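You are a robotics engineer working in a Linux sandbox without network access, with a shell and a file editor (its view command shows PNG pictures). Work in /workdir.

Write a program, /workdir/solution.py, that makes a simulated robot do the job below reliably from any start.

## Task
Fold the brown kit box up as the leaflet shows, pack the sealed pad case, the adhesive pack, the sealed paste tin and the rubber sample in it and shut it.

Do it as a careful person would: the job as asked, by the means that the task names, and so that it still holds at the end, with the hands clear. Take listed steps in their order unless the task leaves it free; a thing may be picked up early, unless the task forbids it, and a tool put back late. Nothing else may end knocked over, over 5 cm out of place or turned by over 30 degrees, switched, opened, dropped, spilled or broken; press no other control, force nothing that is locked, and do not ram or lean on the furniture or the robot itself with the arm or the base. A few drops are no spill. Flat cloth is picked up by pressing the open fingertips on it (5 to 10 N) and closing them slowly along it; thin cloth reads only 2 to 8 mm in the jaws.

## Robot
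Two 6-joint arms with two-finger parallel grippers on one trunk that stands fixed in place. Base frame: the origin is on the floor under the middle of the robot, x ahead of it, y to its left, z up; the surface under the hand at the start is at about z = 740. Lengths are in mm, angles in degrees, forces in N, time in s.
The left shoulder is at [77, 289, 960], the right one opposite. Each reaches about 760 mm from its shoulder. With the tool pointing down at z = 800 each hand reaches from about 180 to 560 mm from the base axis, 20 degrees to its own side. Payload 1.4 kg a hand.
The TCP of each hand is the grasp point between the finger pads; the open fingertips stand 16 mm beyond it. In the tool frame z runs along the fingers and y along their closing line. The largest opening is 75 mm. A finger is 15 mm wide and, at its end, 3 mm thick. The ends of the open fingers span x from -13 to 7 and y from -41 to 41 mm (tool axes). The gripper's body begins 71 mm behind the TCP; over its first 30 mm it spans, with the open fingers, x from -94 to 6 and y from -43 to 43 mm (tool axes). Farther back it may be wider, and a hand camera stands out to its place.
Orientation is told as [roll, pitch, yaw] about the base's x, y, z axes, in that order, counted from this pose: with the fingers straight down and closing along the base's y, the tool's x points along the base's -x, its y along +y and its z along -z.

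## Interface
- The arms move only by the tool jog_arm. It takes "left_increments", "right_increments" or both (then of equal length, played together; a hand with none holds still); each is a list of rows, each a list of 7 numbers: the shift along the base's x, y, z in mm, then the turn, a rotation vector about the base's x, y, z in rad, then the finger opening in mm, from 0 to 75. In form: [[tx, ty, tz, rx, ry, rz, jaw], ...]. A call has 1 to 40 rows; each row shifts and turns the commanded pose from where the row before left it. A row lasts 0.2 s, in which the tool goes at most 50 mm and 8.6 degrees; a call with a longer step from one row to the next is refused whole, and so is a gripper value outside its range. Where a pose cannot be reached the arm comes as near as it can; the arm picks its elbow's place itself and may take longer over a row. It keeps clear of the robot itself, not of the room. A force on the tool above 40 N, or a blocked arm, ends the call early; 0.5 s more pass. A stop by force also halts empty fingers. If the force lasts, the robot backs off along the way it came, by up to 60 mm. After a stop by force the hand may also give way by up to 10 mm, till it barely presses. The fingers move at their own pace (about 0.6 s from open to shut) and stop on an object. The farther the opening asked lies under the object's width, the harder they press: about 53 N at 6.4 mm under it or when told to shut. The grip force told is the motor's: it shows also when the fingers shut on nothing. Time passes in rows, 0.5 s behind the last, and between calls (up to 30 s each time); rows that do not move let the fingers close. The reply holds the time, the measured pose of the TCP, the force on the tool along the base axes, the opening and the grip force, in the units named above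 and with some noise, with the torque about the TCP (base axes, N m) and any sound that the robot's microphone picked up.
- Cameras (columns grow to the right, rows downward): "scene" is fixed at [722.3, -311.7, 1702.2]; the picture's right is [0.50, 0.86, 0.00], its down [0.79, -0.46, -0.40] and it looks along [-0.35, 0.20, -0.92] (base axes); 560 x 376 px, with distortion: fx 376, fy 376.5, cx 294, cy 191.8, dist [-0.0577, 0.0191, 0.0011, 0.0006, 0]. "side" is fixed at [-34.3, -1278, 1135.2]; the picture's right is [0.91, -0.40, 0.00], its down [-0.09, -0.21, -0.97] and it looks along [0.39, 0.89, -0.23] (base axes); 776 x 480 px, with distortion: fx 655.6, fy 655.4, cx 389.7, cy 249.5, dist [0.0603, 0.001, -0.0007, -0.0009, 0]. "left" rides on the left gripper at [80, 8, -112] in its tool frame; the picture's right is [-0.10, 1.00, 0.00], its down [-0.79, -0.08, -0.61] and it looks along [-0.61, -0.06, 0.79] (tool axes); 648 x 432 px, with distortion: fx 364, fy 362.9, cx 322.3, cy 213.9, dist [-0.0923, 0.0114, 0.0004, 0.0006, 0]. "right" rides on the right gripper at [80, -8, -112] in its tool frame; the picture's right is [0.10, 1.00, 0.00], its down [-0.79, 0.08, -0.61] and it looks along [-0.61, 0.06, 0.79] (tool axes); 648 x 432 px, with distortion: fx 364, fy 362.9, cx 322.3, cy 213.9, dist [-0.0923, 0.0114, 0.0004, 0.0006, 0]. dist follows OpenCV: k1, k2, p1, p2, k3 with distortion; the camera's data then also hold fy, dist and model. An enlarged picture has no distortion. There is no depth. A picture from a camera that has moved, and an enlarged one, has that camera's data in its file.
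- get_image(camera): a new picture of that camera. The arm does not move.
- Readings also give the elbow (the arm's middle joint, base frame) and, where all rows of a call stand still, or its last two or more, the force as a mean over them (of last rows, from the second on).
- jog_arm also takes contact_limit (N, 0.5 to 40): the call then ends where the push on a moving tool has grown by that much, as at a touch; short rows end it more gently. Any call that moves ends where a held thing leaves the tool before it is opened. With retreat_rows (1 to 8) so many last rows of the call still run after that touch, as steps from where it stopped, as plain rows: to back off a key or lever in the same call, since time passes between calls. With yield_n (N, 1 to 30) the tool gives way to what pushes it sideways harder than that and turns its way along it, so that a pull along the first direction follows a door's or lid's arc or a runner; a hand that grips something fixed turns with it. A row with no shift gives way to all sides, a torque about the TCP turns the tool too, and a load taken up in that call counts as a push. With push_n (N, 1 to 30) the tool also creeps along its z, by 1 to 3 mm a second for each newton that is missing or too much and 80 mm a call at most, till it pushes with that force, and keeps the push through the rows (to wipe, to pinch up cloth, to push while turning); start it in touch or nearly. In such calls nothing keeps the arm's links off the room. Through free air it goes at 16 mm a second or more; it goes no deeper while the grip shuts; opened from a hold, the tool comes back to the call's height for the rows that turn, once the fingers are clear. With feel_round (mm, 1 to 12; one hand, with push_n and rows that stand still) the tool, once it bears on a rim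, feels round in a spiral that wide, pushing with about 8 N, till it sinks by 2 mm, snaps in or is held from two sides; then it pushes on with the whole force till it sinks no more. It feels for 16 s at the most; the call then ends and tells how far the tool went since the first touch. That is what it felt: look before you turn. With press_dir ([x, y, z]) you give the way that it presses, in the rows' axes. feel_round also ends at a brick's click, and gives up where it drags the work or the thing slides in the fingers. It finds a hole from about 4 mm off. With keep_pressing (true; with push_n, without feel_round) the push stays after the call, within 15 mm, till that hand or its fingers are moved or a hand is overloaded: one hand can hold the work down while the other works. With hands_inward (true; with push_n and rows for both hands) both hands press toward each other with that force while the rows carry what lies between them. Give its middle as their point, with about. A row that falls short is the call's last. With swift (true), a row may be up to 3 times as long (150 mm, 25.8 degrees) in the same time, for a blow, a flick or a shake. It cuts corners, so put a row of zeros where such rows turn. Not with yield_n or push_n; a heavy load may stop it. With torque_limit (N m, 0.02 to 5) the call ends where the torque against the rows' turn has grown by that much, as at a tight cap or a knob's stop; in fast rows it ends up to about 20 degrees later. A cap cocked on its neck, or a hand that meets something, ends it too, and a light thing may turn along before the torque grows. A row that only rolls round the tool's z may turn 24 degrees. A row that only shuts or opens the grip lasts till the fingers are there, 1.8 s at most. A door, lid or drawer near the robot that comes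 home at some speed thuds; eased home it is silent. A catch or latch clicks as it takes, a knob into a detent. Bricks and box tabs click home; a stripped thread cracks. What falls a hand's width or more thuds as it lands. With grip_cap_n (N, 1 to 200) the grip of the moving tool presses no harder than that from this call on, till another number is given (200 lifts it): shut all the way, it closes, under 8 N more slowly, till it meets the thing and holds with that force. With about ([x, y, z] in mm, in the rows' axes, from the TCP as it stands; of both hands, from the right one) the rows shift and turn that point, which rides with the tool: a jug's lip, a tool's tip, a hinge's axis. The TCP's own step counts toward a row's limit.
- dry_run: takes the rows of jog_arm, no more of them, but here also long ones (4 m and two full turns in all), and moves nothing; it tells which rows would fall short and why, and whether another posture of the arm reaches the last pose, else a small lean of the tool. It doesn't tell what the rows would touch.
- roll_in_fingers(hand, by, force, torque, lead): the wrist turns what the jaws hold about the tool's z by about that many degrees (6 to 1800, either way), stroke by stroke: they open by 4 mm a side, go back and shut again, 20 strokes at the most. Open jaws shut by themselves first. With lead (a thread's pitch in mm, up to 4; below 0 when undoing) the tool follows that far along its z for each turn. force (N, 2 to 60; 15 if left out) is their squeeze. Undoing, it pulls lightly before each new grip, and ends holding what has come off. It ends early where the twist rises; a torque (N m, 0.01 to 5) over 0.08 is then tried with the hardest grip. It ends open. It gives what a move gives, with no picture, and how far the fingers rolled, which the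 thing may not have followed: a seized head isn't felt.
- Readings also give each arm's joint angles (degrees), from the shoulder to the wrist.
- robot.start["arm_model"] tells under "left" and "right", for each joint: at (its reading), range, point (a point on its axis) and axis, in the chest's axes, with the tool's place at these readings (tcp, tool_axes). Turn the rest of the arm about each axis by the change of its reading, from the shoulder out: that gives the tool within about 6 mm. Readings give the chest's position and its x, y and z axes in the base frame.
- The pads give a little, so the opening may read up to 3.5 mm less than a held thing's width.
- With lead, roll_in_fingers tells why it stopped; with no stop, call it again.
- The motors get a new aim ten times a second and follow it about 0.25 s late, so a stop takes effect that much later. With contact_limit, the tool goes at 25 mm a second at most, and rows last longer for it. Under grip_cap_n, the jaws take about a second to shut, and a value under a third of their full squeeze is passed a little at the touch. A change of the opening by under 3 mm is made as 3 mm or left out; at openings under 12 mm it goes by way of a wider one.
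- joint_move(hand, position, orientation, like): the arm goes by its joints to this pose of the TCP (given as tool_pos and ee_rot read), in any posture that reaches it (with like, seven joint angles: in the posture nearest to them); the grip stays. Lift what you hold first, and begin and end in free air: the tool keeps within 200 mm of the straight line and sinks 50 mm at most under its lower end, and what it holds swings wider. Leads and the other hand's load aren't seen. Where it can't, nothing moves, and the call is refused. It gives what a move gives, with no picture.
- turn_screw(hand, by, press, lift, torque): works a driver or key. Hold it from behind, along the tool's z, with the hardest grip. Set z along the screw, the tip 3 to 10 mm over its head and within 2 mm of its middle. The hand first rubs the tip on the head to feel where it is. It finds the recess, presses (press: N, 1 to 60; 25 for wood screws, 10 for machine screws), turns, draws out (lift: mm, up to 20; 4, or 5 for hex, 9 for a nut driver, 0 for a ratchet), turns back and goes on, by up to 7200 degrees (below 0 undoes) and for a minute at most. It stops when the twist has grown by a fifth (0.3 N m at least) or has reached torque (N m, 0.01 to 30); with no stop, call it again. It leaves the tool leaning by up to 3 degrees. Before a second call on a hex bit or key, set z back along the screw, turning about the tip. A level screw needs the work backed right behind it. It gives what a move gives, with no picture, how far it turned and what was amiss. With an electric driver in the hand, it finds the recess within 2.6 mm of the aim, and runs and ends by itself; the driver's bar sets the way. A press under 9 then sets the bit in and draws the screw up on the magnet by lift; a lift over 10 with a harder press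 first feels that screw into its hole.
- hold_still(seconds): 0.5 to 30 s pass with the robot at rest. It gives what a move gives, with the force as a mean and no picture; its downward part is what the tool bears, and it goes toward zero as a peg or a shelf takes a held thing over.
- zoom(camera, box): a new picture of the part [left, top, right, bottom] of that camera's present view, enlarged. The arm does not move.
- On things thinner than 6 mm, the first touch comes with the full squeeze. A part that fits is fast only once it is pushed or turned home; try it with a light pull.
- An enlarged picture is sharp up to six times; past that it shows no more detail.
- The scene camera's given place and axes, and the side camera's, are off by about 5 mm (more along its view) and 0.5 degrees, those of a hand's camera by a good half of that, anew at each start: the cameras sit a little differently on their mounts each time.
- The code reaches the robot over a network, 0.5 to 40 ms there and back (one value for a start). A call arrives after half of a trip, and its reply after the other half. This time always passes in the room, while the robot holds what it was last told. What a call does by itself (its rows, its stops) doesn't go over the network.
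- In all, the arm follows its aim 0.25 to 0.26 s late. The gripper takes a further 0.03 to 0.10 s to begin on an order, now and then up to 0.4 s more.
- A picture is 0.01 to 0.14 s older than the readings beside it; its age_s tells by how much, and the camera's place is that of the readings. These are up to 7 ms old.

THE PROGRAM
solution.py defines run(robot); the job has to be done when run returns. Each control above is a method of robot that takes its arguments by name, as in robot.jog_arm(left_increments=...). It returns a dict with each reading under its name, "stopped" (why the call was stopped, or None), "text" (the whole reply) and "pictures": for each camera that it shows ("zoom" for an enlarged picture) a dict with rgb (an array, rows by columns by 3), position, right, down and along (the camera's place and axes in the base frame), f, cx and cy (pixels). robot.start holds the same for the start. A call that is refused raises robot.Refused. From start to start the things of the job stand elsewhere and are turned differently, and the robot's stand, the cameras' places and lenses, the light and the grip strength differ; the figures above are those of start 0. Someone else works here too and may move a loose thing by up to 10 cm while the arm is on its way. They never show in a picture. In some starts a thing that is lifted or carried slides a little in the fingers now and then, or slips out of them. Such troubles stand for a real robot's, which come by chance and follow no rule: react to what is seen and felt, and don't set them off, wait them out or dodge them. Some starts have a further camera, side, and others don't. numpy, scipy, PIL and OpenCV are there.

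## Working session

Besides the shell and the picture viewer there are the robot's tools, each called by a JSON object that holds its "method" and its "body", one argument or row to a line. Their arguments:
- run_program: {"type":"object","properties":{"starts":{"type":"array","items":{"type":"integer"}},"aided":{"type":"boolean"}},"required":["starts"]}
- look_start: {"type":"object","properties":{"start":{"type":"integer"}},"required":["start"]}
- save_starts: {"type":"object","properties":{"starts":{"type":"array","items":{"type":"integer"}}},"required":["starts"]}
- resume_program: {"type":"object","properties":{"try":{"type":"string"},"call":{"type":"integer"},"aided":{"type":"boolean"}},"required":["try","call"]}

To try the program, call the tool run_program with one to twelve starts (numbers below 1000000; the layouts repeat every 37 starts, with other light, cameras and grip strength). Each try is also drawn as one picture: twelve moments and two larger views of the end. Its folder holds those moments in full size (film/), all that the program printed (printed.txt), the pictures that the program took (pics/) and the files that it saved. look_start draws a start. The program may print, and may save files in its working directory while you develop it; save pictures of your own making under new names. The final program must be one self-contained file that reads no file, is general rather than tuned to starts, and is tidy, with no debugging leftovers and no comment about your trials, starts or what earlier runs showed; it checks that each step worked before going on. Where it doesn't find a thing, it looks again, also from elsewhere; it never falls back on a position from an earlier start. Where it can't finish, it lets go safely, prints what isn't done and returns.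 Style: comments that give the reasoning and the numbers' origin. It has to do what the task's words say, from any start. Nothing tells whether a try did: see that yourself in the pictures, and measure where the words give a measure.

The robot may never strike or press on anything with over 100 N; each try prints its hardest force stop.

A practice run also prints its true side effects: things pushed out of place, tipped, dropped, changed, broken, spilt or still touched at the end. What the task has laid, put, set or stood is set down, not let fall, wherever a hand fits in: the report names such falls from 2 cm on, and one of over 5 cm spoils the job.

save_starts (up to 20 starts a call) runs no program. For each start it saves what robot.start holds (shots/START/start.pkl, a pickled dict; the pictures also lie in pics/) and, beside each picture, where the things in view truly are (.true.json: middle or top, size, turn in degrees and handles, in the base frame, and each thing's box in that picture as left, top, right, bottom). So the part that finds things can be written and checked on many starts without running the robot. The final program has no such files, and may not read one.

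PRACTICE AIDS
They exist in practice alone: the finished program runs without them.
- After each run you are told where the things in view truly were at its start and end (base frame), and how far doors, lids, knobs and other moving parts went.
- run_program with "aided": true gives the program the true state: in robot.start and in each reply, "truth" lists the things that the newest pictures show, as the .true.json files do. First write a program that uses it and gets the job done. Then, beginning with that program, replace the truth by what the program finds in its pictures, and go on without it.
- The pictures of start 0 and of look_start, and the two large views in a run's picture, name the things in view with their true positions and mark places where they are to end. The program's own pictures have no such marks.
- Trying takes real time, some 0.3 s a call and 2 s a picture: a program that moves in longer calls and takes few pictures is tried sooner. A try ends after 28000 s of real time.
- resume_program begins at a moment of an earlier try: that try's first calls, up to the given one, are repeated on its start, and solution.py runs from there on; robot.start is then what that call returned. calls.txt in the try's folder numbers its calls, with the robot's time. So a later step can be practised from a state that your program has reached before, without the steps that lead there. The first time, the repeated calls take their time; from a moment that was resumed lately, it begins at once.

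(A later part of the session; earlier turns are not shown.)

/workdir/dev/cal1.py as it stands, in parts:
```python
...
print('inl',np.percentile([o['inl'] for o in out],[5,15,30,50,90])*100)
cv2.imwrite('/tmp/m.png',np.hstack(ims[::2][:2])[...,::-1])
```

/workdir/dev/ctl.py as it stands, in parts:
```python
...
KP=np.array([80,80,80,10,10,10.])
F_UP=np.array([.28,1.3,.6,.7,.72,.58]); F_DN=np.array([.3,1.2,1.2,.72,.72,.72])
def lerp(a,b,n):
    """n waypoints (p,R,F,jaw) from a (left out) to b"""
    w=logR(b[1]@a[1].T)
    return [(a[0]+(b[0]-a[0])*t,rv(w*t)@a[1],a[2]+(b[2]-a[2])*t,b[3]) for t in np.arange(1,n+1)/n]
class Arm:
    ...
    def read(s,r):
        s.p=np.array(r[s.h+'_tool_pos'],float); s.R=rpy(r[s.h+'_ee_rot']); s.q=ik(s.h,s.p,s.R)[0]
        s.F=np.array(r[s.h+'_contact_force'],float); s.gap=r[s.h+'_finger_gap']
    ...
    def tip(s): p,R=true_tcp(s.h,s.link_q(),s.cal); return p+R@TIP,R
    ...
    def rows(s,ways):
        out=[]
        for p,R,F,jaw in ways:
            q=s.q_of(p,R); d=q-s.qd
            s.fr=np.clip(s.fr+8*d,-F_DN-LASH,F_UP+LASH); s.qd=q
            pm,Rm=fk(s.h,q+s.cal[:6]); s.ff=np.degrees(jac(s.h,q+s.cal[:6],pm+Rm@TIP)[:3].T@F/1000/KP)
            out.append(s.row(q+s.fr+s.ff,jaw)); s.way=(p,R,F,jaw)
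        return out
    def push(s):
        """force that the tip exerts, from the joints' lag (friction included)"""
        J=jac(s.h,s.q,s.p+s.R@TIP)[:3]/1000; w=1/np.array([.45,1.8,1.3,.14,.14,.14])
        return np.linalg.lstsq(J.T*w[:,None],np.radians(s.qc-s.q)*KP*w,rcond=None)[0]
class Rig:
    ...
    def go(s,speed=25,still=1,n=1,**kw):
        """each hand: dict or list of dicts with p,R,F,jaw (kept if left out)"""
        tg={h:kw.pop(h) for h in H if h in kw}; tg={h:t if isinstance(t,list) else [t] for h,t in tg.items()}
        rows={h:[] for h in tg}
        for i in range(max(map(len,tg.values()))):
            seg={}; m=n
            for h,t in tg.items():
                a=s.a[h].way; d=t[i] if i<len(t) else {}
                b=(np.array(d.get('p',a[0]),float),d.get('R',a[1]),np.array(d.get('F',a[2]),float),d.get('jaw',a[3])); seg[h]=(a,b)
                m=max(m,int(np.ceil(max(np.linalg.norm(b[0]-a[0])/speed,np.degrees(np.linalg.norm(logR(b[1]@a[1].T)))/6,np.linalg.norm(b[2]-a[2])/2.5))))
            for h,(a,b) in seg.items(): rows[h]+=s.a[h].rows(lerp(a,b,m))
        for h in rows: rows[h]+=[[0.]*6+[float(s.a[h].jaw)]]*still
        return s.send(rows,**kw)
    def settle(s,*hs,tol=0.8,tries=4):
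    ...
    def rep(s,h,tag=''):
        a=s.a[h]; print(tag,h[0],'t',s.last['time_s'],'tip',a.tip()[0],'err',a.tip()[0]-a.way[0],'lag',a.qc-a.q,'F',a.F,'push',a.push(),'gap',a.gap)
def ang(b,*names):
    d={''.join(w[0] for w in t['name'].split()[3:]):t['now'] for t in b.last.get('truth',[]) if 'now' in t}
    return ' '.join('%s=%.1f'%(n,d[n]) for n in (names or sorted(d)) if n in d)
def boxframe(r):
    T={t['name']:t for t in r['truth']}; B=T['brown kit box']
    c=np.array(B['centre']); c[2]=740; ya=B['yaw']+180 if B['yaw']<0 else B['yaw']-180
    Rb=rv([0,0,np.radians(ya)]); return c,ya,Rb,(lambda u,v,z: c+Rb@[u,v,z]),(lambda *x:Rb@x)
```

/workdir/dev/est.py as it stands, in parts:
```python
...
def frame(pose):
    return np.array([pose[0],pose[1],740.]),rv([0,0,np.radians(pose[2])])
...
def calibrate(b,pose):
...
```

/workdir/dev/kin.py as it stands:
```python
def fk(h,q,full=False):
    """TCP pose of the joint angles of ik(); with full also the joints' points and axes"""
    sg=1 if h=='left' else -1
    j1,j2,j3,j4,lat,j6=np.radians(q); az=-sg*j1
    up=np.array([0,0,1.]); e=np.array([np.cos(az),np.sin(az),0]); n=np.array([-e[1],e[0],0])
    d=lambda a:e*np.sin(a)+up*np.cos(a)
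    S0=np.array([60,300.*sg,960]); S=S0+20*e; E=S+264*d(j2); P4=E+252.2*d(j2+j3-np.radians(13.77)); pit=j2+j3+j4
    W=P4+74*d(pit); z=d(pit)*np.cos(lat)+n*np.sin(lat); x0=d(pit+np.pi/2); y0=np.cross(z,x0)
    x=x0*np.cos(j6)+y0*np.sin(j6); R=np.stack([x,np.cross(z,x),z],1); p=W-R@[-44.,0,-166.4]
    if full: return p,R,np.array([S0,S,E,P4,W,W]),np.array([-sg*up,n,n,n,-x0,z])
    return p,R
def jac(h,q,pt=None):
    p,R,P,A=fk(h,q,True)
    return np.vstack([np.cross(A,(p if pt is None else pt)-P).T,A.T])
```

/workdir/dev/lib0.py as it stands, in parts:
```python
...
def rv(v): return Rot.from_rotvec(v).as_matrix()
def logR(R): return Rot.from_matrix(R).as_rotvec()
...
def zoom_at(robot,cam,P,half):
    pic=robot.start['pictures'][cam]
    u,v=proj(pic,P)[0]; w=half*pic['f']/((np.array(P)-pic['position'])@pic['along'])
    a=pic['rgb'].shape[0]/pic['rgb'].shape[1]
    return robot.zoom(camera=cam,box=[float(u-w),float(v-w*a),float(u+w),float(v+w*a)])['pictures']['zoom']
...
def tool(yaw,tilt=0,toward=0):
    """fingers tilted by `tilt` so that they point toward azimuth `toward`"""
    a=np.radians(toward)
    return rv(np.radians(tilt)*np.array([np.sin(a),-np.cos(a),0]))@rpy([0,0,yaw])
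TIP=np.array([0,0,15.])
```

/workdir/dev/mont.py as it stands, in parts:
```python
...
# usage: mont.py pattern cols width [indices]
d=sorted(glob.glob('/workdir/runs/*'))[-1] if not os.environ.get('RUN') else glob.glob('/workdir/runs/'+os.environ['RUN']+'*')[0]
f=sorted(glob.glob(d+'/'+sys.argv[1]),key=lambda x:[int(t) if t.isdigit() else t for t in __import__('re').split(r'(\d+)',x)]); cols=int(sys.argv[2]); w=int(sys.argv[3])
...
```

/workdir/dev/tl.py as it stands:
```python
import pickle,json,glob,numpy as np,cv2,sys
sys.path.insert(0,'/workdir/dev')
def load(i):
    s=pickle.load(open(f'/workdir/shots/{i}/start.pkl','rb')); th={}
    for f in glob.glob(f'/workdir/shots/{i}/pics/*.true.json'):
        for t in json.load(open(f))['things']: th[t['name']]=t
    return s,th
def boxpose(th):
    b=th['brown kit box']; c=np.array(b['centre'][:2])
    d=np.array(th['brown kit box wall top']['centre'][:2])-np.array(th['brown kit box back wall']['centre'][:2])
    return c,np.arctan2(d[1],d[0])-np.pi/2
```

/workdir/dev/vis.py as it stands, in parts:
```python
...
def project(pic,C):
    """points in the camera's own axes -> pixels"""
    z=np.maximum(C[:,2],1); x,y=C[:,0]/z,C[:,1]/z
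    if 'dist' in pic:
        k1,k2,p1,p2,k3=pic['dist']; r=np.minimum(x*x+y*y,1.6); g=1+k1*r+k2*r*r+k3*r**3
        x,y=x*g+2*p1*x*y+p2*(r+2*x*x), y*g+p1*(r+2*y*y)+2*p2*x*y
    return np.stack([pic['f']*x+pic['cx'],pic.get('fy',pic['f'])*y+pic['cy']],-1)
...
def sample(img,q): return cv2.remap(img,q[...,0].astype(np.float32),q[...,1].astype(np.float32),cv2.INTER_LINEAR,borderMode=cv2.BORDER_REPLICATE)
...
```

{"method": "run_program", "body": {
  "starts": [12],
  "aided": true
}}

```text
start 12: the program ran to its end; ended at 49 s after 27 calls; force stops 0; side effects: none; picture: runs/015_start12/film.png
truly, at the start (base frame, mm): brown kit box middle [446.0, -69.0, 741.0], turned -176.0 degrees; sealed pad case middle [529.0, 179.0, 749.0], turned -23.0 degrees; brown kit box inside top [446.0, -71.0, 743.0], turned -176.0 degrees; adhesive pack middle [509.0, 275.0, 750.0], turned 19.0 degrees; sealed paste tin middle [419.0, 253.0, 749.0], turned -60.0 degrees; rubber sample middle [367.0, 172.0, 749.0], turned 27.0 degrees; brown kit box right side middle [328.0, -78.0, 741.0], turned to 0.0 degrees (shut 90.0, open 0.0); brown kit box right front ear middle [320.0, 34.0, 741.0], turned to -0.0 degrees (shut 90.0, open 0.0); brown kit box right back ear middle [337.0, -191.0, 741.0], turned to 0.0 degrees (shut 90.0, open 0.0); brown kit box inner wall middle [433.0, 103.0, 741.0], turned to -0.0 degrees (shut 90.0, open 0.0); brown kit box wall top middle [435.0, 73.0, 741.0], turned to -0.0 degrees (shut 90.0, open 0.0); brown kit box front wall middle [438.0, 43.0, 741.0], turned to -0.0 degrees (shut 90.0, open 0.0); brown kit box back wall middle [455.0, -182.0, 741.0], turned to -0.0 degrees (shut 90.0, open 0.0); brown kit box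 right lid wing middle [356.0, -302.0, 741.0], turned to 0.0 degrees (shut 90.0, open 0.0); brown kit box left front ear middle [555.0, 52.0, 741.0], turned to -0.0 degrees (shut 90.0, open 0.0); brown kit box left side middle [564.0, -61.0, 741.0], turned to 0.0 degrees (shut 90.0, open 0.0)
truly, at the end (base frame, mm): brown kit box middle [446.0, -69.0, 741.0], turned -176.0 degrees; sealed pad case middle [529.0, 179.0, 749.0], turned -23.0 degrees; brown kit box inside top [446.0, -71.0, 743.0], turned -176.0 degrees; adhesive pack middle [509.0, 275.0, 750.0], turned 19.0 degrees; sealed paste tin middle [419.0, 253.0, 749.0], turned -60.0 degrees; rubber sample middle [367.0, 172.0, 749.0], turned 27.0 degrees; brown kit box right lid wing middle [356.0, -302.0, 741.0], turned to 0.0 degrees (shut 90.0, open 0.0); brown kit box right back ear middle [337.0, -191.0, 741.0], turned to 0.0 degrees (shut 90.0, open 0.0); brown kit box right front ear middle [320.0, 34.0, 741.0], turned to -0.0 degrees (shut 90.0, open 0.0); brown kit box inner wall middle [433.0, 103.0, 741.0], turned to -0.0 degrees (shut 90.0, open 0.0); brown kit box wall top middle [435.0, 73.0, 741.0], turned to -0.0 degrees (shut 90.0, open 0.0); brown kit box lid middle [463.0, -290.0, 741.0], turned to 0.0 degrees (shut 90.0, open 0.0); brown kit box back wall middle [455.0, -182.0, 741.0], turned to -0.0 degrees (shut 90.0, open 0.0); brown kit box front wall middle [438.0, 43.0, 741.0], turned to -0.0 degrees (shut 90.0, open 0.0); brown kit box right side middle [328.0, -78.0, 741.0], turned to 0.0 degrees (shut 90.0, open 0.0); brown kit box lid flap middle [471.0, -393.0, 741.0], turned to 0.0 degrees (shut 90.0, open 0.0)
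truly, parts that move: brown kit box right side turns from 90 (shut) to 0 (open) degrees: 0 at the start, 0 to 0 on the way, 0 at the end; brown kit box right front ear turns from 90 (shut) to 0 (open) degrees: -0 at the start, -0 to -0 on the way, -0 at the end; brown kit box right back ear turns from 90 (shut) to 0 (open) degrees: 0 at the start, 0 to 0 on the way, 0 at the end; brown kit box inner wall turns from 90 (shut) to 0 (open) degrees: -0 at the start, -0 to -0 on the way, -0 at the end; brown kit box wall top turns from 90 (shut) to 0 (open) degrees: -0 at the start, -0 to -0 on the way, -0 at the end; brown kit box front wall turns from 90 (shut) to 0 (open) degrees: -0 at the start, -0 to -0 on the way, -0 at the end; brown kit box back wall turns from 90 (shut) to 0 (open) degrees: -0 at the start, -0 to -0 on the way, -0 at the end; brown kit box right lid wing turns from 90 (shut) to 0 (open) degrees: 0 at the start, 0 to 0 on the way, 0 at the end
cal res [0.5 0.5 0.4 0.4 0.3 0.4 0.3 0.9 0.4 0.9 0.6 0.6] [437.7 -66.4   4.9]
left [ 0.2  0.  -0.   4.8  1.6  2.9 -0.8  0.3  0.1 -0.  -0.2  0.  10.3 -1.9 -7.   0.3 -1.  -0.1]
right [ 0.4 -0.2 -0.1 -1.  -0.4 -0.2 -2.6  4.5  1.9 -0.2  0.  -0.1 -9.2  1.6 -0.8 -0.2 -0.4  0.1]
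STATE {'pose': [437.669, -66.425, 4.909], 'left': ([0.239, 0.02, -0.047, 4.753, 1.6, 2.916, -0.829, 0.33, 0.087, -0.004, -0.194, 0.012, 10.25, -1.891, -6.975, 0.316, -1.042, -0.059], [27.286, 10.471, 110.598, 53.034, -3.23, -31.806]), 'right': ([0.422, -0.22, -0.063, -0.969, -0.391, -0.182, -2.552, 4.509, 1.935, -0.152, 0.045, -0.082, -9.158, 1.568, -0.773, -0.168, -0.432, 0.103], [9.194, 10.476, 113.247, 56.796, 0.928, 10.151])}
```

View /workdir/start0/pics/000_scene.png

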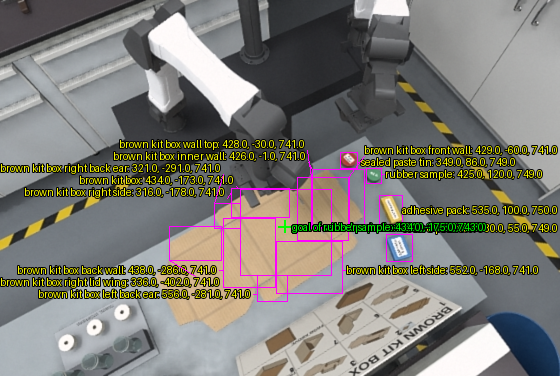

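```bash
cd /workdir
cat > dev/ortho.py <<'E'
import sys,pickle,glob
for f in ('lib0','kin','vis','est','ctl'): exec(open('/workdir/dev/%s.py'%f).read())
d=glob.glob('/workdir/runs/'+sys.argv[1]+'*')[0]
V=pickle.load(open(d+'/views.pkl','rb'))
uu,vv=np.meshgrid(np.arange(350,-300,-1.),np.arange(420,-480,-1.),indexing='ij')
X=np.stack([uu,vv,0*uu],-1).reshape(-1,3); acc=[]
for v in V:
    C=(X-v['fit']['p'])@v['fit']['R']; q=project(v['pic'],C); H_,W_=v['mask'].shape
    ok=(C[:,2]>30)&(q[:,0]>0)&(q[:,0]<W_-1)&(q[:,1]>0)&(q[:,1]<H_-1)&(np.hypot(C[:,0],C[:,1])<1.25*C[:,2])
    ok[ok]=~v['mask'][q[ok,1].astype(int),q[ok,0].astype(int)]
    im=sample(v['pic']['rgb'],q.reshape(*uu.shape,2)).astype(float); im[~ok.reshape(uu.shape)]=np.nan; acc.append(im)
im=np.nan_to_num(np.nanmedian(acc,0)).astype(np.uint8)
for u in range(-250,350,50): cv2.putText(im,str(u),(0,350-u+4),0,.4,(255,255,0)); cv2.line(im,(35,350-u),(45,350-u),(255,255,0))
cv2.imwrite('/tmp/m.png',im[...,::-1])
E
python3 dev/ortho.py 015 2>/dev/null; tail -5 runs/015_start12/calls.txt | cut -c1-200
```

```text
23 40.9 s jog_arm
24 40.9 s get_image
25 45.8 s jog_arm
26 45.8 s get_image
27 49.4 s jog_arm
```

View /tmp/m.png

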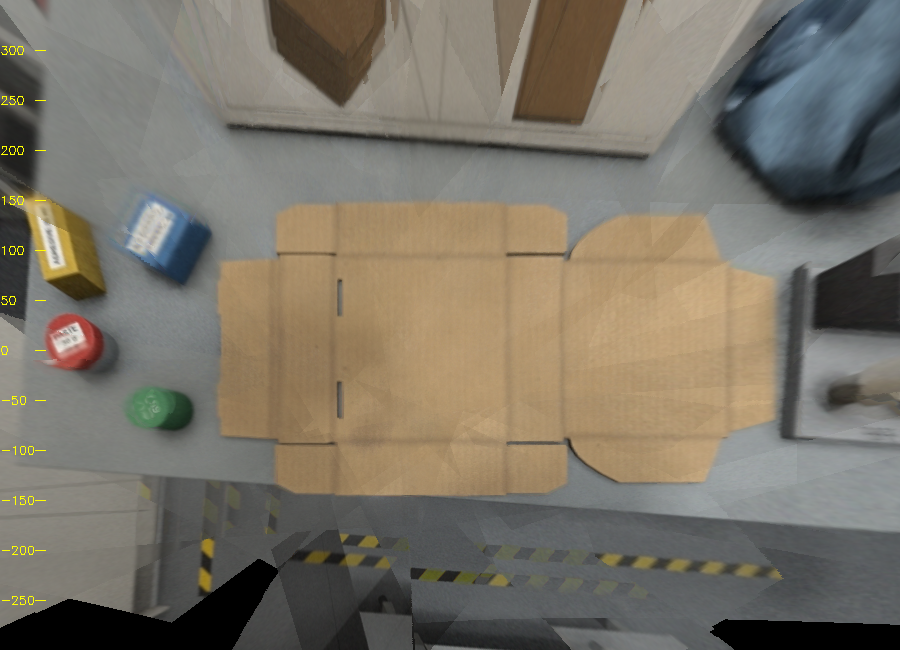

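```bash
cd /workdir; cat > /tmp/a.py <<'E'
import sys; sys.path.insert(0,'dev')
from tl import *
o=[]
for i in range(37):
    s,th=load(i); c,y=boxpose(th); R=np.array([[np.cos(y),-np.sin(y)],[np.sin(y),np.cos(y)]])
    n=c+R@[-144,0]; f=c+R@[144,0]
    o.append((n[0],'%2d c(%d,%d) %3d near(%d,%d)'%(i,*c,(np.degrees(y)+180)%360-180,*n)))
o.sort()
for i in range(0,37,3): print(' | '.join('%-36s'%x[1] for x in o[i:i+3]))
E
python3 /tmp/a.py; cat dev/e6.py; python3 - <<'E'
import pickle
s=pickle.load(open('/workdir/shots/0/start.pkl','rb')); print([k for k in s]); print(s['arm_model'].keys()); print(s['text'][:1500])
E
```

```text
36 c(324,-185)  -4 near(180,-172)    |  4 c(342,-186)   8 near(199,-207)    | 22 c(344,-228)  -1 near(200,-224)   
18 c(349,-91)   8 near(206,-113)     |  8 c(367,-127) -17 near(229,-83)     | 31 c(380,-146)  -4 near(236,-135)   
 2 c(380,-113)  11 near(238,-140)    | 16 c(397,-194)   0 near(253,-193)    |  5 c(395,-190) -14 near(255,-152)   
33 c(395,-208) -20 near(259,-158)    |  7 c(404,-225)  -9 near(262,-200)    | 24 c(401,-66) -15 near(262,-27)     
 3 c(410,-85)  -3 near(266,-76)      | 28 c(410,-86)   4 near(266,-97)      | 34 c(414,-182)   0 near(270,-182)   
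13 c(413,-274)   7 near(270,-291)    | 20 c(418,-260)  -9 near(275,-236)    | 32 c(421,-223)   3 near(277,-231)   
11 c(403,-174) -34 near(284,-92)     |  9 c(427,-192)  12 near(286,-224)    |  0 c(434,-173)   2 near(290,-178)   
21 c(432,-239)  -9 near(290,-214)    | 10 c(435,-178)  -4 near(291,-166)    |  6 c(435,-67) -14 near(295,-31)     
14 c(442,-72)  -8 near(299,-49)      | 26 c(443,-145)  -6 near(299,-128)    | 15 c(440,-104)  15 near(301,-142)   
12 c(446,-69)   4 near(302,-80)      | 35 c(452,-202) -18 near(315,-156)    | 29 c(475,-53)   3 near(331,-62)     
19 c(460,-237) -30 near(335,-163)    | 23 c(490,-192)   2 near(346,-197)    |  1 c(487,-228)  19 near(351,-275)   
17 c(504,-156)  -2 near(360,-148)    | 27 c(498,-229) -23 near(366,-170)    | 25 c(510,-188) -32 near(388,-111)   
30 c(528,-64) -18 near(391,-18)     
def run(robot):
    b=Rig(robot); c,ya,Rb,P,V=boxframe(robot.start); A=b.a['right']
    RL=tool(-45,25,-50); RR=tool(0,0,0)
    b.go(right=dict(p=P(0,-200,60),R=RR,jaw=0),left=dict(p=P(20,60,60),R=RL,jaw=0))
    b.go(left=[dict(p=P(20,60,15)),dict(p=P(20,60,3),F=[0,0,-4])],right=[dict(p=P(0,-200,15)),dict(p=P(0,-200,3),F=[0,0,-4])],speed=8)
    b.go(left=dict(p=P(-20,60,3),F=V(-2,0,-4)),right=dict(p=P(-40,-200,3),F=V(-2,0,-4)),speed=8,still=2); b.rep('left'); b.rep('right')
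    r=robot.get_image(camera='scene'); c0=c; c,ya,Rb,P,V=boxframe(r); print('moved',c-c0,ya)
    RR=tool(ya+90,35,ya)
    print(ik('right',P(-160,-30,-15)-RR@TIP,RR))
    b.go(left=dict(p=b.a['left'].tip()[0],F=[0,0,-15]),right=[dict(p=P(0,-200,60),F=[0,0,0]),dict(p=P(-175,-30,40),R=RR),dict(p=P(-165,-30,-12))])
    robot.get_image(camera='scene')
    def st(u,z,F=(0,0,0)):
        b.go(right=dict(p=P(u,-30,z),F=V(*F)),speed=8,still=1)
        print(' ',u,z,ang(b,'rs'),Rb.T@(A.tip()[0]-c),Rb.T@A.push(),(A.qc-A.q)[3:5])
    st(-135,-10)
    for u,z in ((-130,-3),(-125,5),(-120,12),(-115,20),(-110,27)): st(u,z)
    zoom_at(robot,'side',P(-130,-20,20),100)
    st(-130,0); st(-110,27); st(-100,32); st(-90,35); st(-80,37); st(-130,20)
    st(-80,37); st(-65,38); st(-50,38); zoom_at(robot,'side',P(-130,-20,20),100); st(-130,30)
    st(-50,35); st(-35,30); st(-20,25);zoom_at(robot,'side',P(-130,-20,20),100); st(-130,30)
    for i in range(3): b.last=robot.hold_still(seconds=10); print(ang(b))
    print(boxframe(b.last)[:2],c)
['stopped', 'text', 'time_s', 'left_tool_pos', 'left_ee_rot', 'left_contact_force', 'left_ft_torque', 'left_finger_gap', 'left_grip_force', 'left_joint angles', 'left_elbow', 'right_tool_pos', 'right_ee_rot', 'right_contact_force', 'right_ft_torque', 'right_finger_gap', 'right_grip_force', 'right_joint angles', 'right_elbow', 'chest position', 'chest axes', 'pictures', 'arm_model']
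dict_keys(['left', 'right'])
time_s: 0.0
left_tool_pos: [320.8, 98.8, 950.9]
left_ee_rot: [0.4, -0.5, -0.3]
left_contact_force: [-0.6, -0.1, -0.2]
left_ft_torque: [0.0, -0.01, 0.03]
left_finger_gap: 75.0
left_grip_force: 0.0
left_joint angles: [33.7, 20.5, 0.0, 86.8, 72.4, 90.6, 33.4]
left_elbow: [153.9, 236.9, 1207.0]
right_tool_pos: [349.2, -181.3, 950.7]
right_ee_rot: [0.6, 0.0, 0.3]
right_contact_force: [0.0, 0.1, 0.1]
right_ft_torque: [-0.04, 0.01, -0.01]
right_finger_gap: 75.0
right_grip_force: 0.1
right_joint angles: [19.4, 18.0, 0.0, 90.3, 71.5, 89.4, 19.0]
right_elbow: [156.1, -266.0, 1210.9]
chest position: [-0.1, 0.2, 960.0]
chest axes: [[1.0, -0.0002, 0.0], [0.0002, 1.0, 0.0], [0.0, 0.0, 1.0]]
```

View /workdir/runs/015_start12/film.png

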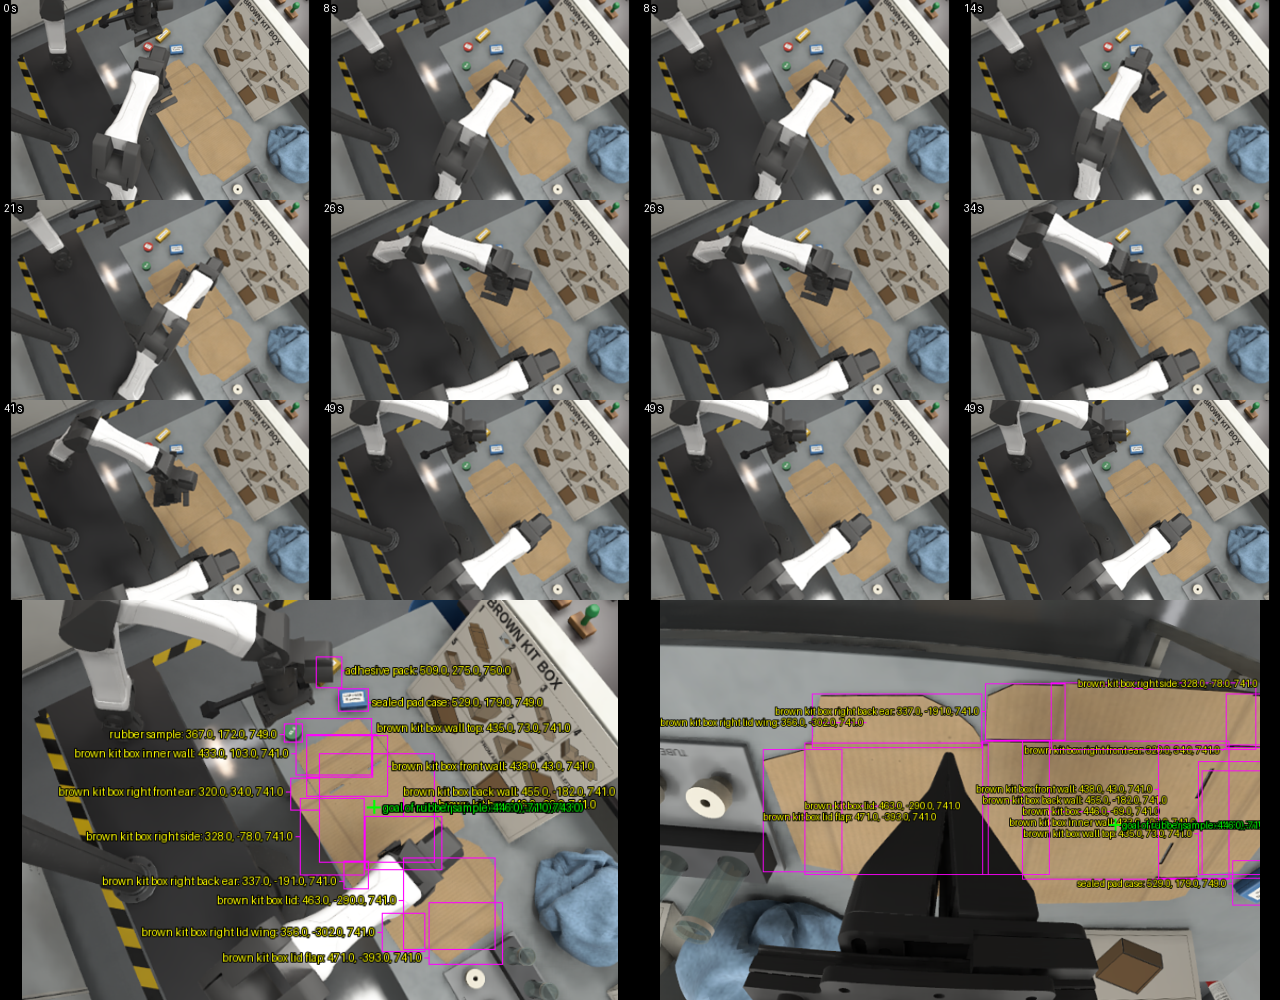

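```bash
cd /workdir; cat > dev/dbg.py <<'E'
import pickle,base64
class Counted:
    def __init__(s,r,n0): s._r=r; s.n=n0; s.start=r.start; s.Refused=r.Refused
    def __getattr__(s,k):
        f=getattr(s._r,k)
        def g(**kw): s.n+=1; return f(**kw)
        return g
def ck(b,name):
    pickle.dump(dict(n=b.r.n,a={h:b.a[h].__dict__ for h in H},w=b.w),open('ck_%s.pkl'%name,'wb')); print('CK',name,b.r.n)
def rig(robot):
    st=pickle.loads(base64.b64decode(CK)) if CK else None
    r=Counted(robot,st['n'] if st else 0)
    if st is None: b=Rig(r); b.w={}; return b
    b=Rig.__new__(Rig); b.r=r; b.last=robot.start; b.w=st['w']; b.a={}
    for h in H: b.a[h]=Arm.__new__(Arm); b.a[h].__dict__.update(st['a'][h])
    return b
def tb(b):
    for t in b.last.get('truth',[]):
        if t['name']=='brown kit box': return np.array(t['centre']),(t['yaw']+360)%360-180,t['tilt']
E
cat > build.sh <<'E'
# build.sh exp [run ckname]
cd /workdir; cat dev/lib0.py dev/kin.py dev/vis.py dev/est.py dev/ctl.py dev/dbg.py dev/$1.py > solution.py
if [ -n "$2" ]; then echo "CK='$(base64 -w0 $(ls -d runs/$2*|head -1)/ck_$3.pkl)'" >> solution.py; else echo "CK=None" >> solution.py; fi
python3 -c "import ast;ast.parse(open('solution.py').read())"
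E
cat > dev/e7.py <<'E'
def run(robot):
    b=rig(robot); c,ya,Rb,P,V=boxframe(robot.start)
    pose=calibrate(b,np.array([c[0],c[1],ya])); b.w['pose']=pose; b.w['t0']=(c,ya)
    b.go(left=dict(p=[300,200,880],R=tool(0),jaw=75),right=dict(p=[300,-280,880],R=tool(0),jaw=75),still=3)
    ck(b,'cal')
    # guard map
    a=b.a['right']
    for yaw in (0,90,-90):
      for y in (-300,-200,-100,0):
        out=[]
        for tilt in (0,20):
            R=tool(yaw,tilt,0); p0=np.array([330,y,745.])
            rows=[[0,0,0,*map(float,logR(R@a.cR.T)),0],[*map(float,p0-a.cp),0,0,0,0]]+[[-10,0,0,0,0,0,0]]*25
            r=b.r.dry_run(right_increments=rows)
            if (yaw,y,tilt)==(0,-100,0): print({k:v for k,v in r.items() if k not in('truth','pictures','text')})
            out.append(r['text'][:110].replace('\n',' '))
        print(yaw,y,out) if 0 else None
        b.w.setdefault('g',[]).append((yaw,y,out))
    pickle.dump(b.w['g'],open('g.pkl','wb'))
E
sh build.sh e7
```

```text
(no output)
```

{"method": "run_program", "body": {
  "starts": [12],
  "aided": true
}}

```text
start 12: the program ran to its end; ended at 49 s after 51 calls; force stops 0; side effects: none; picture: runs/016_start12/film.png
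truly, at the start (base frame, mm): brown kit box middle [446.0, -69.0, 741.0], turned -176.0 degrees; sealed pad case middle [529.0, 179.0, 749.0], turned -23.0 degrees; brown kit box inside top [446.0, -71.0, 743.0], turned -176.0 degrees; adhesive pack middle [509.0, 275.0, 750.0], turned 19.0 degrees; sealed paste tin middle [419.0, 253.0, 749.0], turned -60.0 degrees; rubber sample middle [367.0, 172.0, 749.0], turned 27.0 degrees; brown kit box right side middle [328.0, -78.0, 741.0], turned to 0.0 degrees (shut 90.0, open 0.0); brown kit box right front ear middle [320.0, 34.0, 741.0], turned to -0.0 degrees (shut 90.0, open 0.0); brown kit box right back ear middle [337.0, -191.0, 741.0], turned to 0.0 degrees (shut 90.0, open 0.0); brown kit box inner wall middle [433.0, 103.0, 741.0], turned to -0.0 degrees (shut 90.0, open 0.0); brown kit box wall top middle [435.0, 73.0, 741.0], turned to -0.0 degrees (shut 90.0, open 0.0); brown kit box front wall middle [438.0, 43.0, 741.0], turned to -0.0 degrees (shut 90.0, open 0.0); brown kit box back wall middle [455.0, -182.0, 741.0], turned to -0.0 degrees (shut 90.0, open 0.0); brown kit box right lid wing middle [356.0, -302.0, 741.0], turned to 0.0 degrees (shut 90.0, open 0.0); brown kit box left front ear middle [555.0, 52.0, 741.0], turned to -0.0 degrees (shut 90.0, open 0.0); brown kit box left side middle [564.0, -61.0, 741.0], turned to 0.0 degrees (shut 90.0, open 0.0)
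truly, at the end (base frame, mm): brown kit box middle [446.0, -69.0, 741.0], turned -176.0 degrees; sealed pad case middle [529.0, 179.0, 749.0], turned -23.0 degrees; brown kit box inside top [446.0, -71.0, 743.0], turned -176.0 degrees; adhesive pack middle [509.0, 275.0, 750.0], turned 19.0 degrees; sealed paste tin middle [419.0, 253.0, 749.0], turned -60.0 degrees; rubber sample middle [367.0, 172.0, 749.0], turned 27.0 degrees; brown kit box right lid wing middle [356.0, -302.0, 741.0], turned to 0.0 degrees (shut 90.0, open 0.0); brown kit box right back ear middle [337.0, -191.0, 741.0], turned to 0.0 degrees (shut 90.0, open 0.0); brown kit box lid middle [463.0, -290.0, 741.0], turned to 0.0 degrees (shut 90.0, open 0.0); brown kit box inner wall middle [433.0, 103.0, 741.0], turned to -0.0 degrees (shut 90.0, open 0.0); brown kit box right front ear middle [320.0, 34.0, 741.0], turned to -0.0 degrees (shut 90.0, open 0.0); brown kit box back wall middle [455.0, -182.0, 741.0], turned to -0.0 degrees (shut 90.0, open 0.0); brown kit box wall top middle [435.0, 73.0, 741.0], turned to -0.0 degrees (shut 90.0, open 0.0); brown kit box lid flap middle [471.0, -393.0, 741.0], turned to 0.0 degrees (shut 90.0, open 0.0); brown kit box front wall middle [438.0, 43.0, 741.0], turned to -0.0 degrees (shut 90.0, open 0.0); bored stopper middle [430.0, -468.0, 762.0], turned -90.0 degrees
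truly, parts that move: brown kit box right side turns from 90 (shut) to 0 (open) degrees: 0 at the start, 0 to 0 on the way, 0 at the end; brown kit box right front ear turns from 90 (shut) to 0 (open) degrees: -0 at the start, -0 to -0 on the way, -0 at the end; brown kit box right back ear turns from 90 (shut) to 0 (open) degrees: 0 at the start, 0 to 0 on the way, 0 at the end; brown kit box inner wall turns from 90 (shut) to 0 (open) degrees: -0 at the start, -0 to -0 on the way, -0 at the end; brown kit box wall top turns from 90 (shut) to 0 (open) degrees: -0 at the start, -0 to -0 on the way, -0 at the end; brown kit box front wall turns from 90 (shut) to 0 (open) degrees: -0 at the start, -0 to -0 on the way, -0 at the end; brown kit box back wall turns from 90 (shut) to 0 (open) degrees: -0 at the start, -0 to -0 on the way, -0 at the end; brown kit box right lid wing turns from 90 (shut) to 0 (open) degrees: 0 at the start, 0 to 0 on the way, 0 at the end
cal res [0.4 0.7 0.4 0.5 0.4 0.4 0.3 1.1 0.3 0.7 0.6 0.4] [437.4 -66.1   4.9]
CK cal 27
{'stopped': None, 'right hand would fall short': "row 10, 11, 12, 13, 14, 15, 16, 17, 18, 19, 20, 21, 22, 23, 24, 25, 26, 27 (row 10: the arm would meet the robot's body; short by 9.0 mm and 0.0 degrees; no clear posture reaches the last pose from here)"}
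```

```bash
cd /workdir; ls runs/016_start12; python3 - <<'E'
import pickle,re
for y in pickle.load(open('runs/016_start12/g.pkl','rb')): print(y[:2],[re.sub(r'(\d+), .*',r'\1',t)[:70] for t in y[2]])
E
```

```text
calls.txt
ck_cal.pkl
film
film.png
g.pkl
pics
printed.txt
solution.py
(0, -300) ['right hand would fall short: row 10', 'right hand would fall short: row 6']
(0, -200) ['right hand would fall short: row 10', 'right hand would fall short: row 6']
(0, -100) ['right hand would fall short: row 10', 'right hand would fall short: row 6']
(0, 0) ['right hand would fall short: row 10', 'right hand would fall short: row 6']
(90, -300) ['right hand would fall short: row 13', 'right hand would fall short: row 12']
(90, -200) ['right hand would fall short: row 13', 'right hand would fall short: row 12']
(90, -100) ['right hand would fall short: row 13', 'right hand would fall short: row 12']
(90, 0) ['right hand would fall short: row 13', 'right hand would fall short: row 12']
(-90, -300) ['right hand would fall short: row 13', 'right hand would fall short: row 12']
(-90, -200) ['right hand would fall short: row 13', 'right hand would fall short: row 12']
(-90, -100) ['right hand would fall short: row 2', 'right hand would fall short: row 2']
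(-90, 0) ['right hand would fall short: row 2', 'right hand would fall short: row 2']
```

```bash
cd /workdir; python3 - <<'E'
import cv2,glob,numpy as np,os
L=[]
for i in (36,4,22,18,12,30):
    for c in ('side','scene'):
        f=glob.glob(f'shots/{i}/pics/*{c}.png')
        a=cv2.resize(cv2.imread(f[0]),(480,310)) if f else np.zeros((310,480,3),np.uint8)
        cv2.putText(a,str(i),(5,20),0,.7,(0,255,255),2); L.append(a)
cv2.imwrite('/tmp/m.png',np.vstack([np.hstack(L[i:i+4]) for i in range(0,12,4)]))
E
```

```text
(no output)
```

View /tmp/m.png

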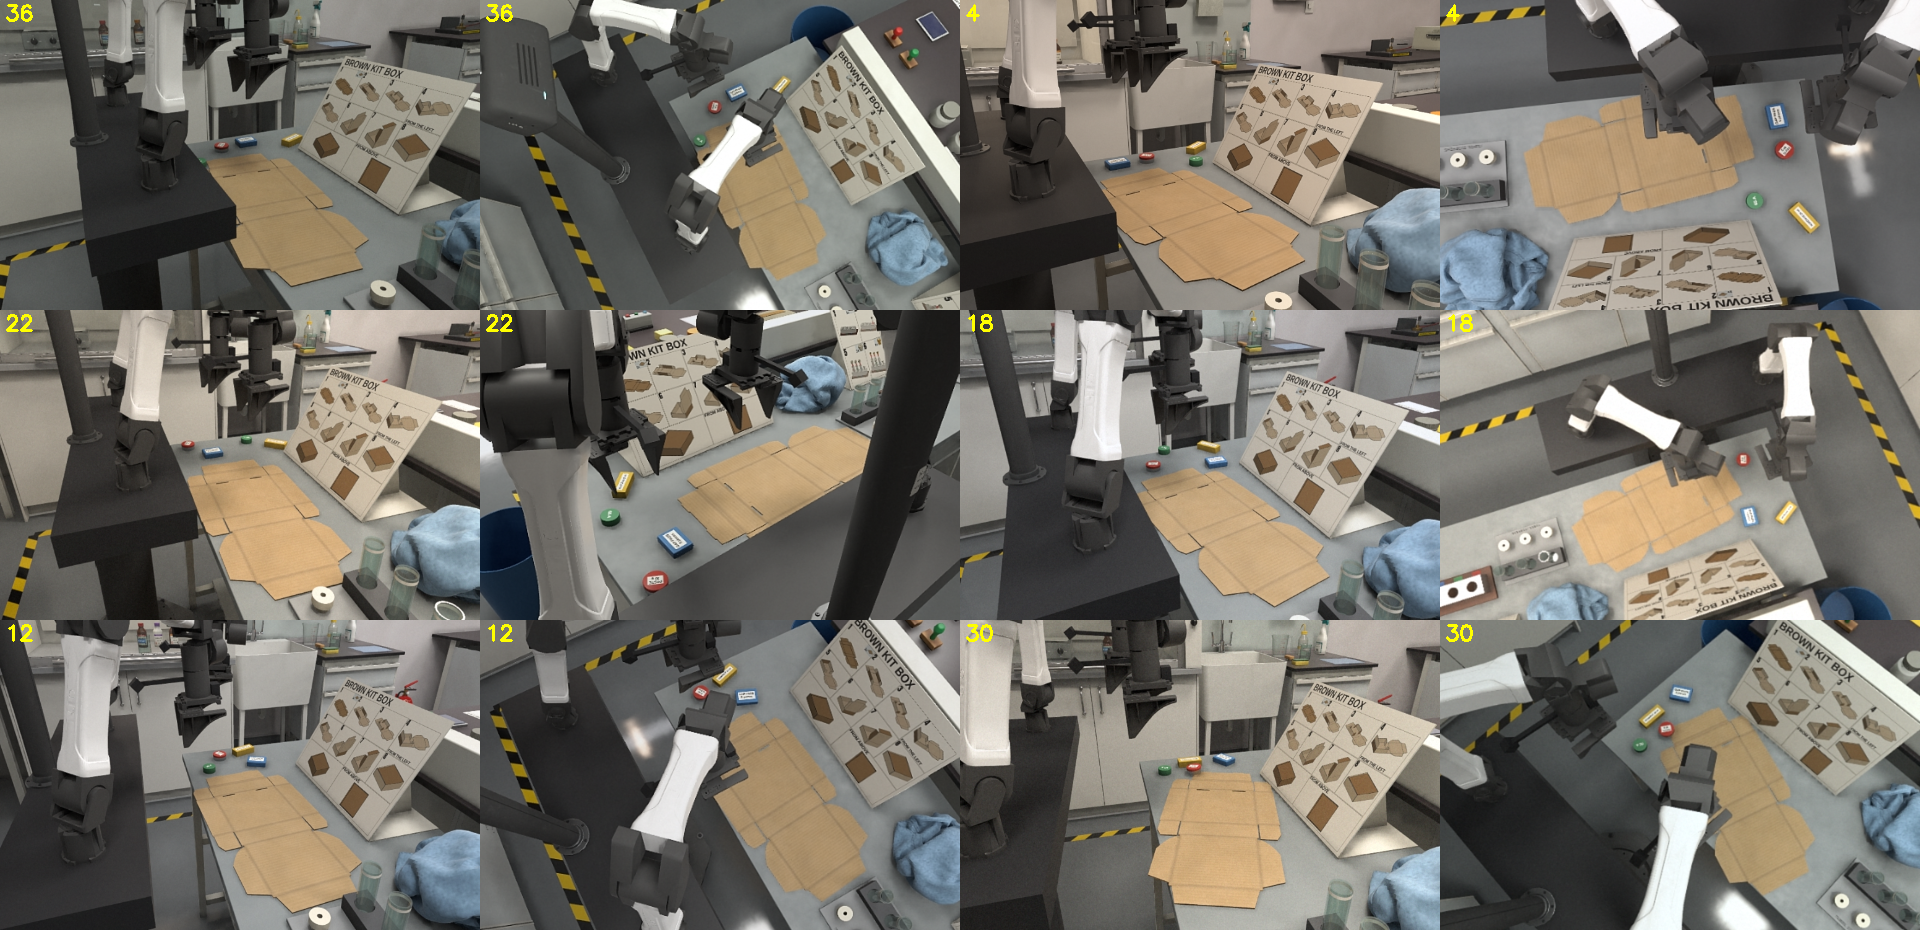

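```bash
cd /workdir
python3 - <<'E'
import re
s=open('dev/lib0.py').read().replace("TIP=np.array([0,0,15.])","TIP=np.array([0,0,16.])"); open('dev/lib0.py','w').write(s)
s=open('dev/ctl.py').read()
s=s.replace("s.ff=np.degrees(jac(s.h,q+s.cal[:6],pm+Rm@TIP)[:3].T@F/1000/KP)","s.ff=np.degrees(jac(s.h,q+s.cal[:6],pm+Rm@TIP).T@six(F)/1000*np.r_[1,1,1,1,1,1]/KP)")
s=s.replace("def lerp(a,b,n):","def six(F): return np.r_[F,np.zeros(6-len(F))]\ndef lerp(a,b,n):")
s=s.replace("a[2]+(b[2]-a[2])*t,b[3])","six(a[2])+(six(b[2])-six(a[2]))*t,b[3])")
s=s.replace("np.linalg.norm(b[2]-a[2])/2.5","np.linalg.norm(b[2][:3]-a[2][:3])/4")
open('dev/ctl.py','w').write(s)
E
cat > dev/e8.py <<'E'
def run(robot):
    b=rig(robot); r=b.r; c,Rb=frame(b.w['pose']); ya=b.w['pose'][2]; P=lambda *x:c+Rb@x; V=lambda *x:Rb@x; A=b.a['right']
    ax=V(0,1,0)
    def pose(roll,jaw,ui,zi=3,Fz=18):
        R=rv(np.radians(roll)*ax)@tool(ya+90); e=rv(np.radians(roll)*ax)@V(-1,0,0)
        F=np.array([0,0,-Fz]); return dict(p=P(ui,0,zi)+e*jaw/2,R=R,jaw=jaw,F=np.r_[F,np.cross(-e*jaw/2,F)])
    b.go(right=pose(-2.5,75,-73,40,0)); b.go(right=pose(-2.5,75,-73,8,0),speed=10); b.settle('right'); b.rep('right')
    r.get_image(camera='side')
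    b.go(right=pose(-2.5,75,-73,3,12),speed=4); b.rep('right')
    def st(*a):
        b.go(right=pose(*a),speed=5); p,R=A.tip(); d=Rb.T@R[:,2]
        print(a,ang(b,'rs'),Rb.T@(p-c),'roll %.1f'%np.degrees(np.arctan2(-d[0],-d[2])),'gap',A.gap,b.last['right_grip_force'],Rb.T@A.push(),tb(b)[0]-b.w['t0'][0],tb(b)[1:])
    st(-2.5,70,-77); st(-2,66,-79); ck(b,'sq')
    for roll,jaw,ui in ((2,63,-82),(7,60,-85),(13,57,-88),(20,54,-90),(28,51,-90),(36,48,-90)):
        st(roll,jaw,ui)
        if roll in (7,20,36): zoom_at(r,'side',P(-115,0,15),70)
    st(36,75,-90,3,5)
E
sh build.sh e8 016 cal
```

```text
(no output)
```

{"method": "resume_program", "body": {
  "try": "016_start12",
  "call": 27,
  "aided": true
}}

```text
start 12: the program crashed; ended at 63 s after 11 calls; force stops 0; side effects: kit box is still touched; kit box right side is still touched; picture: runs/017_start12/film.png
truly, at the start (base frame, mm): brown kit box middle [446.0, -69.0, 741.0], turned -176.0 degrees; sealed pad case middle [529.0, 179.0, 749.0], turned -23.0 degrees; brown kit box inside top [446.0, -71.0, 743.0], turned -176.0 degrees; adhesive pack middle [509.0, 275.0, 750.0], turned 19.0 degrees; sealed paste tin middle [419.0, 253.0, 749.0], turned -60.0 degrees; rubber sample middle [367.0, 172.0, 749.0], turned 27.0 degrees; brown kit box right side middle [328.0, -78.0, 741.0], turned to 0.0 degrees (shut 90.0, open 0.0); brown kit box right front ear middle [320.0, 34.0, 741.0], turned to -0.0 degrees (shut 90.0, open 0.0); brown kit box right back ear middle [337.0, -191.0, 741.0], turned to 0.0 degrees (shut 90.0, open 0.0); brown kit box inner wall middle [433.0, 103.0, 741.0], turned to -0.0 degrees (shut 90.0, open 0.0); brown kit box wall top middle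 [435.0, 73.0, 741.0], turned to -0.0 degrees (shut 90.0, open 0.0); brown kit box front wall middle [438.0, 43.0, 741.0], turned to -0.0 degrees (shut 90.0, open 0.0); brown kit box back wall middle [455.0, -182.0, 741.0], turned to -0.0 degrees (shut 90.0, open 0.0); brown kit box right lid wing middle [356.0, -302.0, 741.0], turned to 0.0 degrees (shut 90.0, open 0.0); brown kit box left front ear middle [555.0, 52.0, 741.0], turned to -0.0 degrees (shut 90.0, open 0.0); brown kit box left side middle [564.0, -61.0, 741.0], turned to 0.0 degrees (shut 90.0, open 0.0)
truly, at the end (base frame, mm): brown kit box middle [445.0, -69.0, 741.0], turned -176.0 degrees; sealed pad case middle [529.0, 179.0, 749.0], turned -23.0 degrees; brown kit box inside top [445.0, -71.0, 743.0], turned -176.0 degrees; adhesive pack middle [509.0, 275.0, 750.0], turned 19.0 degrees; sealed paste tin middle [419.0, 253.0, 749.0], turned -60.0 degrees; rubber sample middle [367.0, 172.0, 749.0], turned 27.0 degrees; brown kit box right side middle [328.0, -78.0, 746.0], turned to 10.5 degrees (shut 90.0, open 0.0); brown kit box right front ear middle [319.0, 34.0, 746.0], turned to 0.0 degrees (shut 90.0, open 0.0); brown kit box right back ear middle [336.0, -190.0, 746.0], turned to 0.3 degrees (shut 90.0, open 0.0); brown kit box front wall middle [437.0, 44.0, 742.0], turned to 0.3 degrees (shut 90.0, open 0.0); brown kit box back wall middle [454.0, -182.0, 742.0], turned to 0.1 degrees (shut 90.0, open 0.0); brown kit box wall top middle [434.0, 74.0, 742.0], turned to -0.0 degrees (shut 90.0, open 0.0); brown kit box inner wall middle [432.0, 103.0, 742.0], turned to -0.0 degrees (shut 90.0, open 0.0); brown kit box right lid wing middle [355.0, -301.0, 742.0], turned to 0.0 degrees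 (shut 90.0, open 0.0); brown kit box left side middle [563.0, -60.0, 742.0], turned to 0.0 degrees (shut 90.0, open 0.0); brown kit box lid middle [462.0, -290.0, 742.0], turned to -0.1 degrees (shut 90.0, open 0.0)
truly, parts that move: brown kit box right side turns from 90 (shut) to 0 (open) degrees: 0 at the start, 0 to 10.5 on the way, 10.5 at the end; brown kit box right front ear turns from 90 (shut) to 0 (open) degrees: -0 at the start, -0 to -0 on the way, 0 at the end; brown kit box right back ear turns from 90 (shut) to 0 (open) degrees: 0 at the start, 0 to 0.3 on the way, 0.3 at the end; brown kit box inner wall turns from 90 (shut) to 0 (open) degrees: -0 at the start, -0 to -0 on the way, -0 at the end; brown kit box wall top turns from 90 (shut) to 0 (open) degrees: -0 at the start, -0 to -0 on the way, -0 at the end; brown kit box front wall turns from 90 (shut) to 0 (open) degrees: -0 at the start, -0 to 0.3 on the way, 0.3 at the end; brown kit box back wall turns from 90 (shut) to 0 (open) degrees: -0 at the start, -0 to 0.1 on the way, 0.1 at the end; brown kit box right lid wing turns from 90 (shut) to 0 (open) degrees: 0 at the start, 0 to 0 on the way, 0 at the end
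 r t 57.1 tip [327.7 -75.  746.3] err [ 0.4  0.6 -0. ] lag [-0.4 -1.7 -0.7  0.4  0.7 -0.5] F [-0.6 -0.3 -3.1] push [-0.2  0.3  2.3] gap 74.9
 r t 58.4 tip [322.6 -73.  740.3] err [-4.7  2.6 -1.1] lag [-0.4  4.4  2.1 -0.4  3.5 -0.3] F [-1.7  0.  15.7] push [ -0.8  -1.3 -18.7] gap 74.9
(-2.5, 70, -77) rs=0.1 [-113.8    3.3   -0.6] roll -2.0 gap 69.8 0.0 [ -2.9   0.  -18.8] [0. 0. 1.] (4.0, 0)
(-2, 66, -79) rs=1.0 [-114.     3.3   -0.2] roll -1.3 gap 67.0 4.8 [ -2.6  -1.3 -21.8] [-2.  0.  1.] (4.0, 0)
CK sq 36
(2, 63, -82) rs=4.9 [-113.5    3.7    1.4] roll 1.6 gap 64.4 8.3 [ -3.   -1.4 -21.4] [-1.  0.  1.] (4.0, 0)
(7, 60, -85) rs=10.5 [-113.7    3.5    4.4] roll 6.7 gap 61.9 7.9 [ -3.   -1.1 -20.3] [-1.  0.  1.] (4.0, 0)
Traceback (most recent call last):
  File "solution.py", line 387, in run
    if roll in (7,20,36): zoom_at(r,'side',P(-115,0,15),70)
                          ~~~~~~~^^^^^^^^^^^^^^^^^^^^^^^^^^
  File "solution.py", line 51, in zoom_at
    pic=robot.start['pictures'][cam]
        ~~~~~~~~~~~~~~~~~~~~~~~^^^^^
KeyError: 'side'
```

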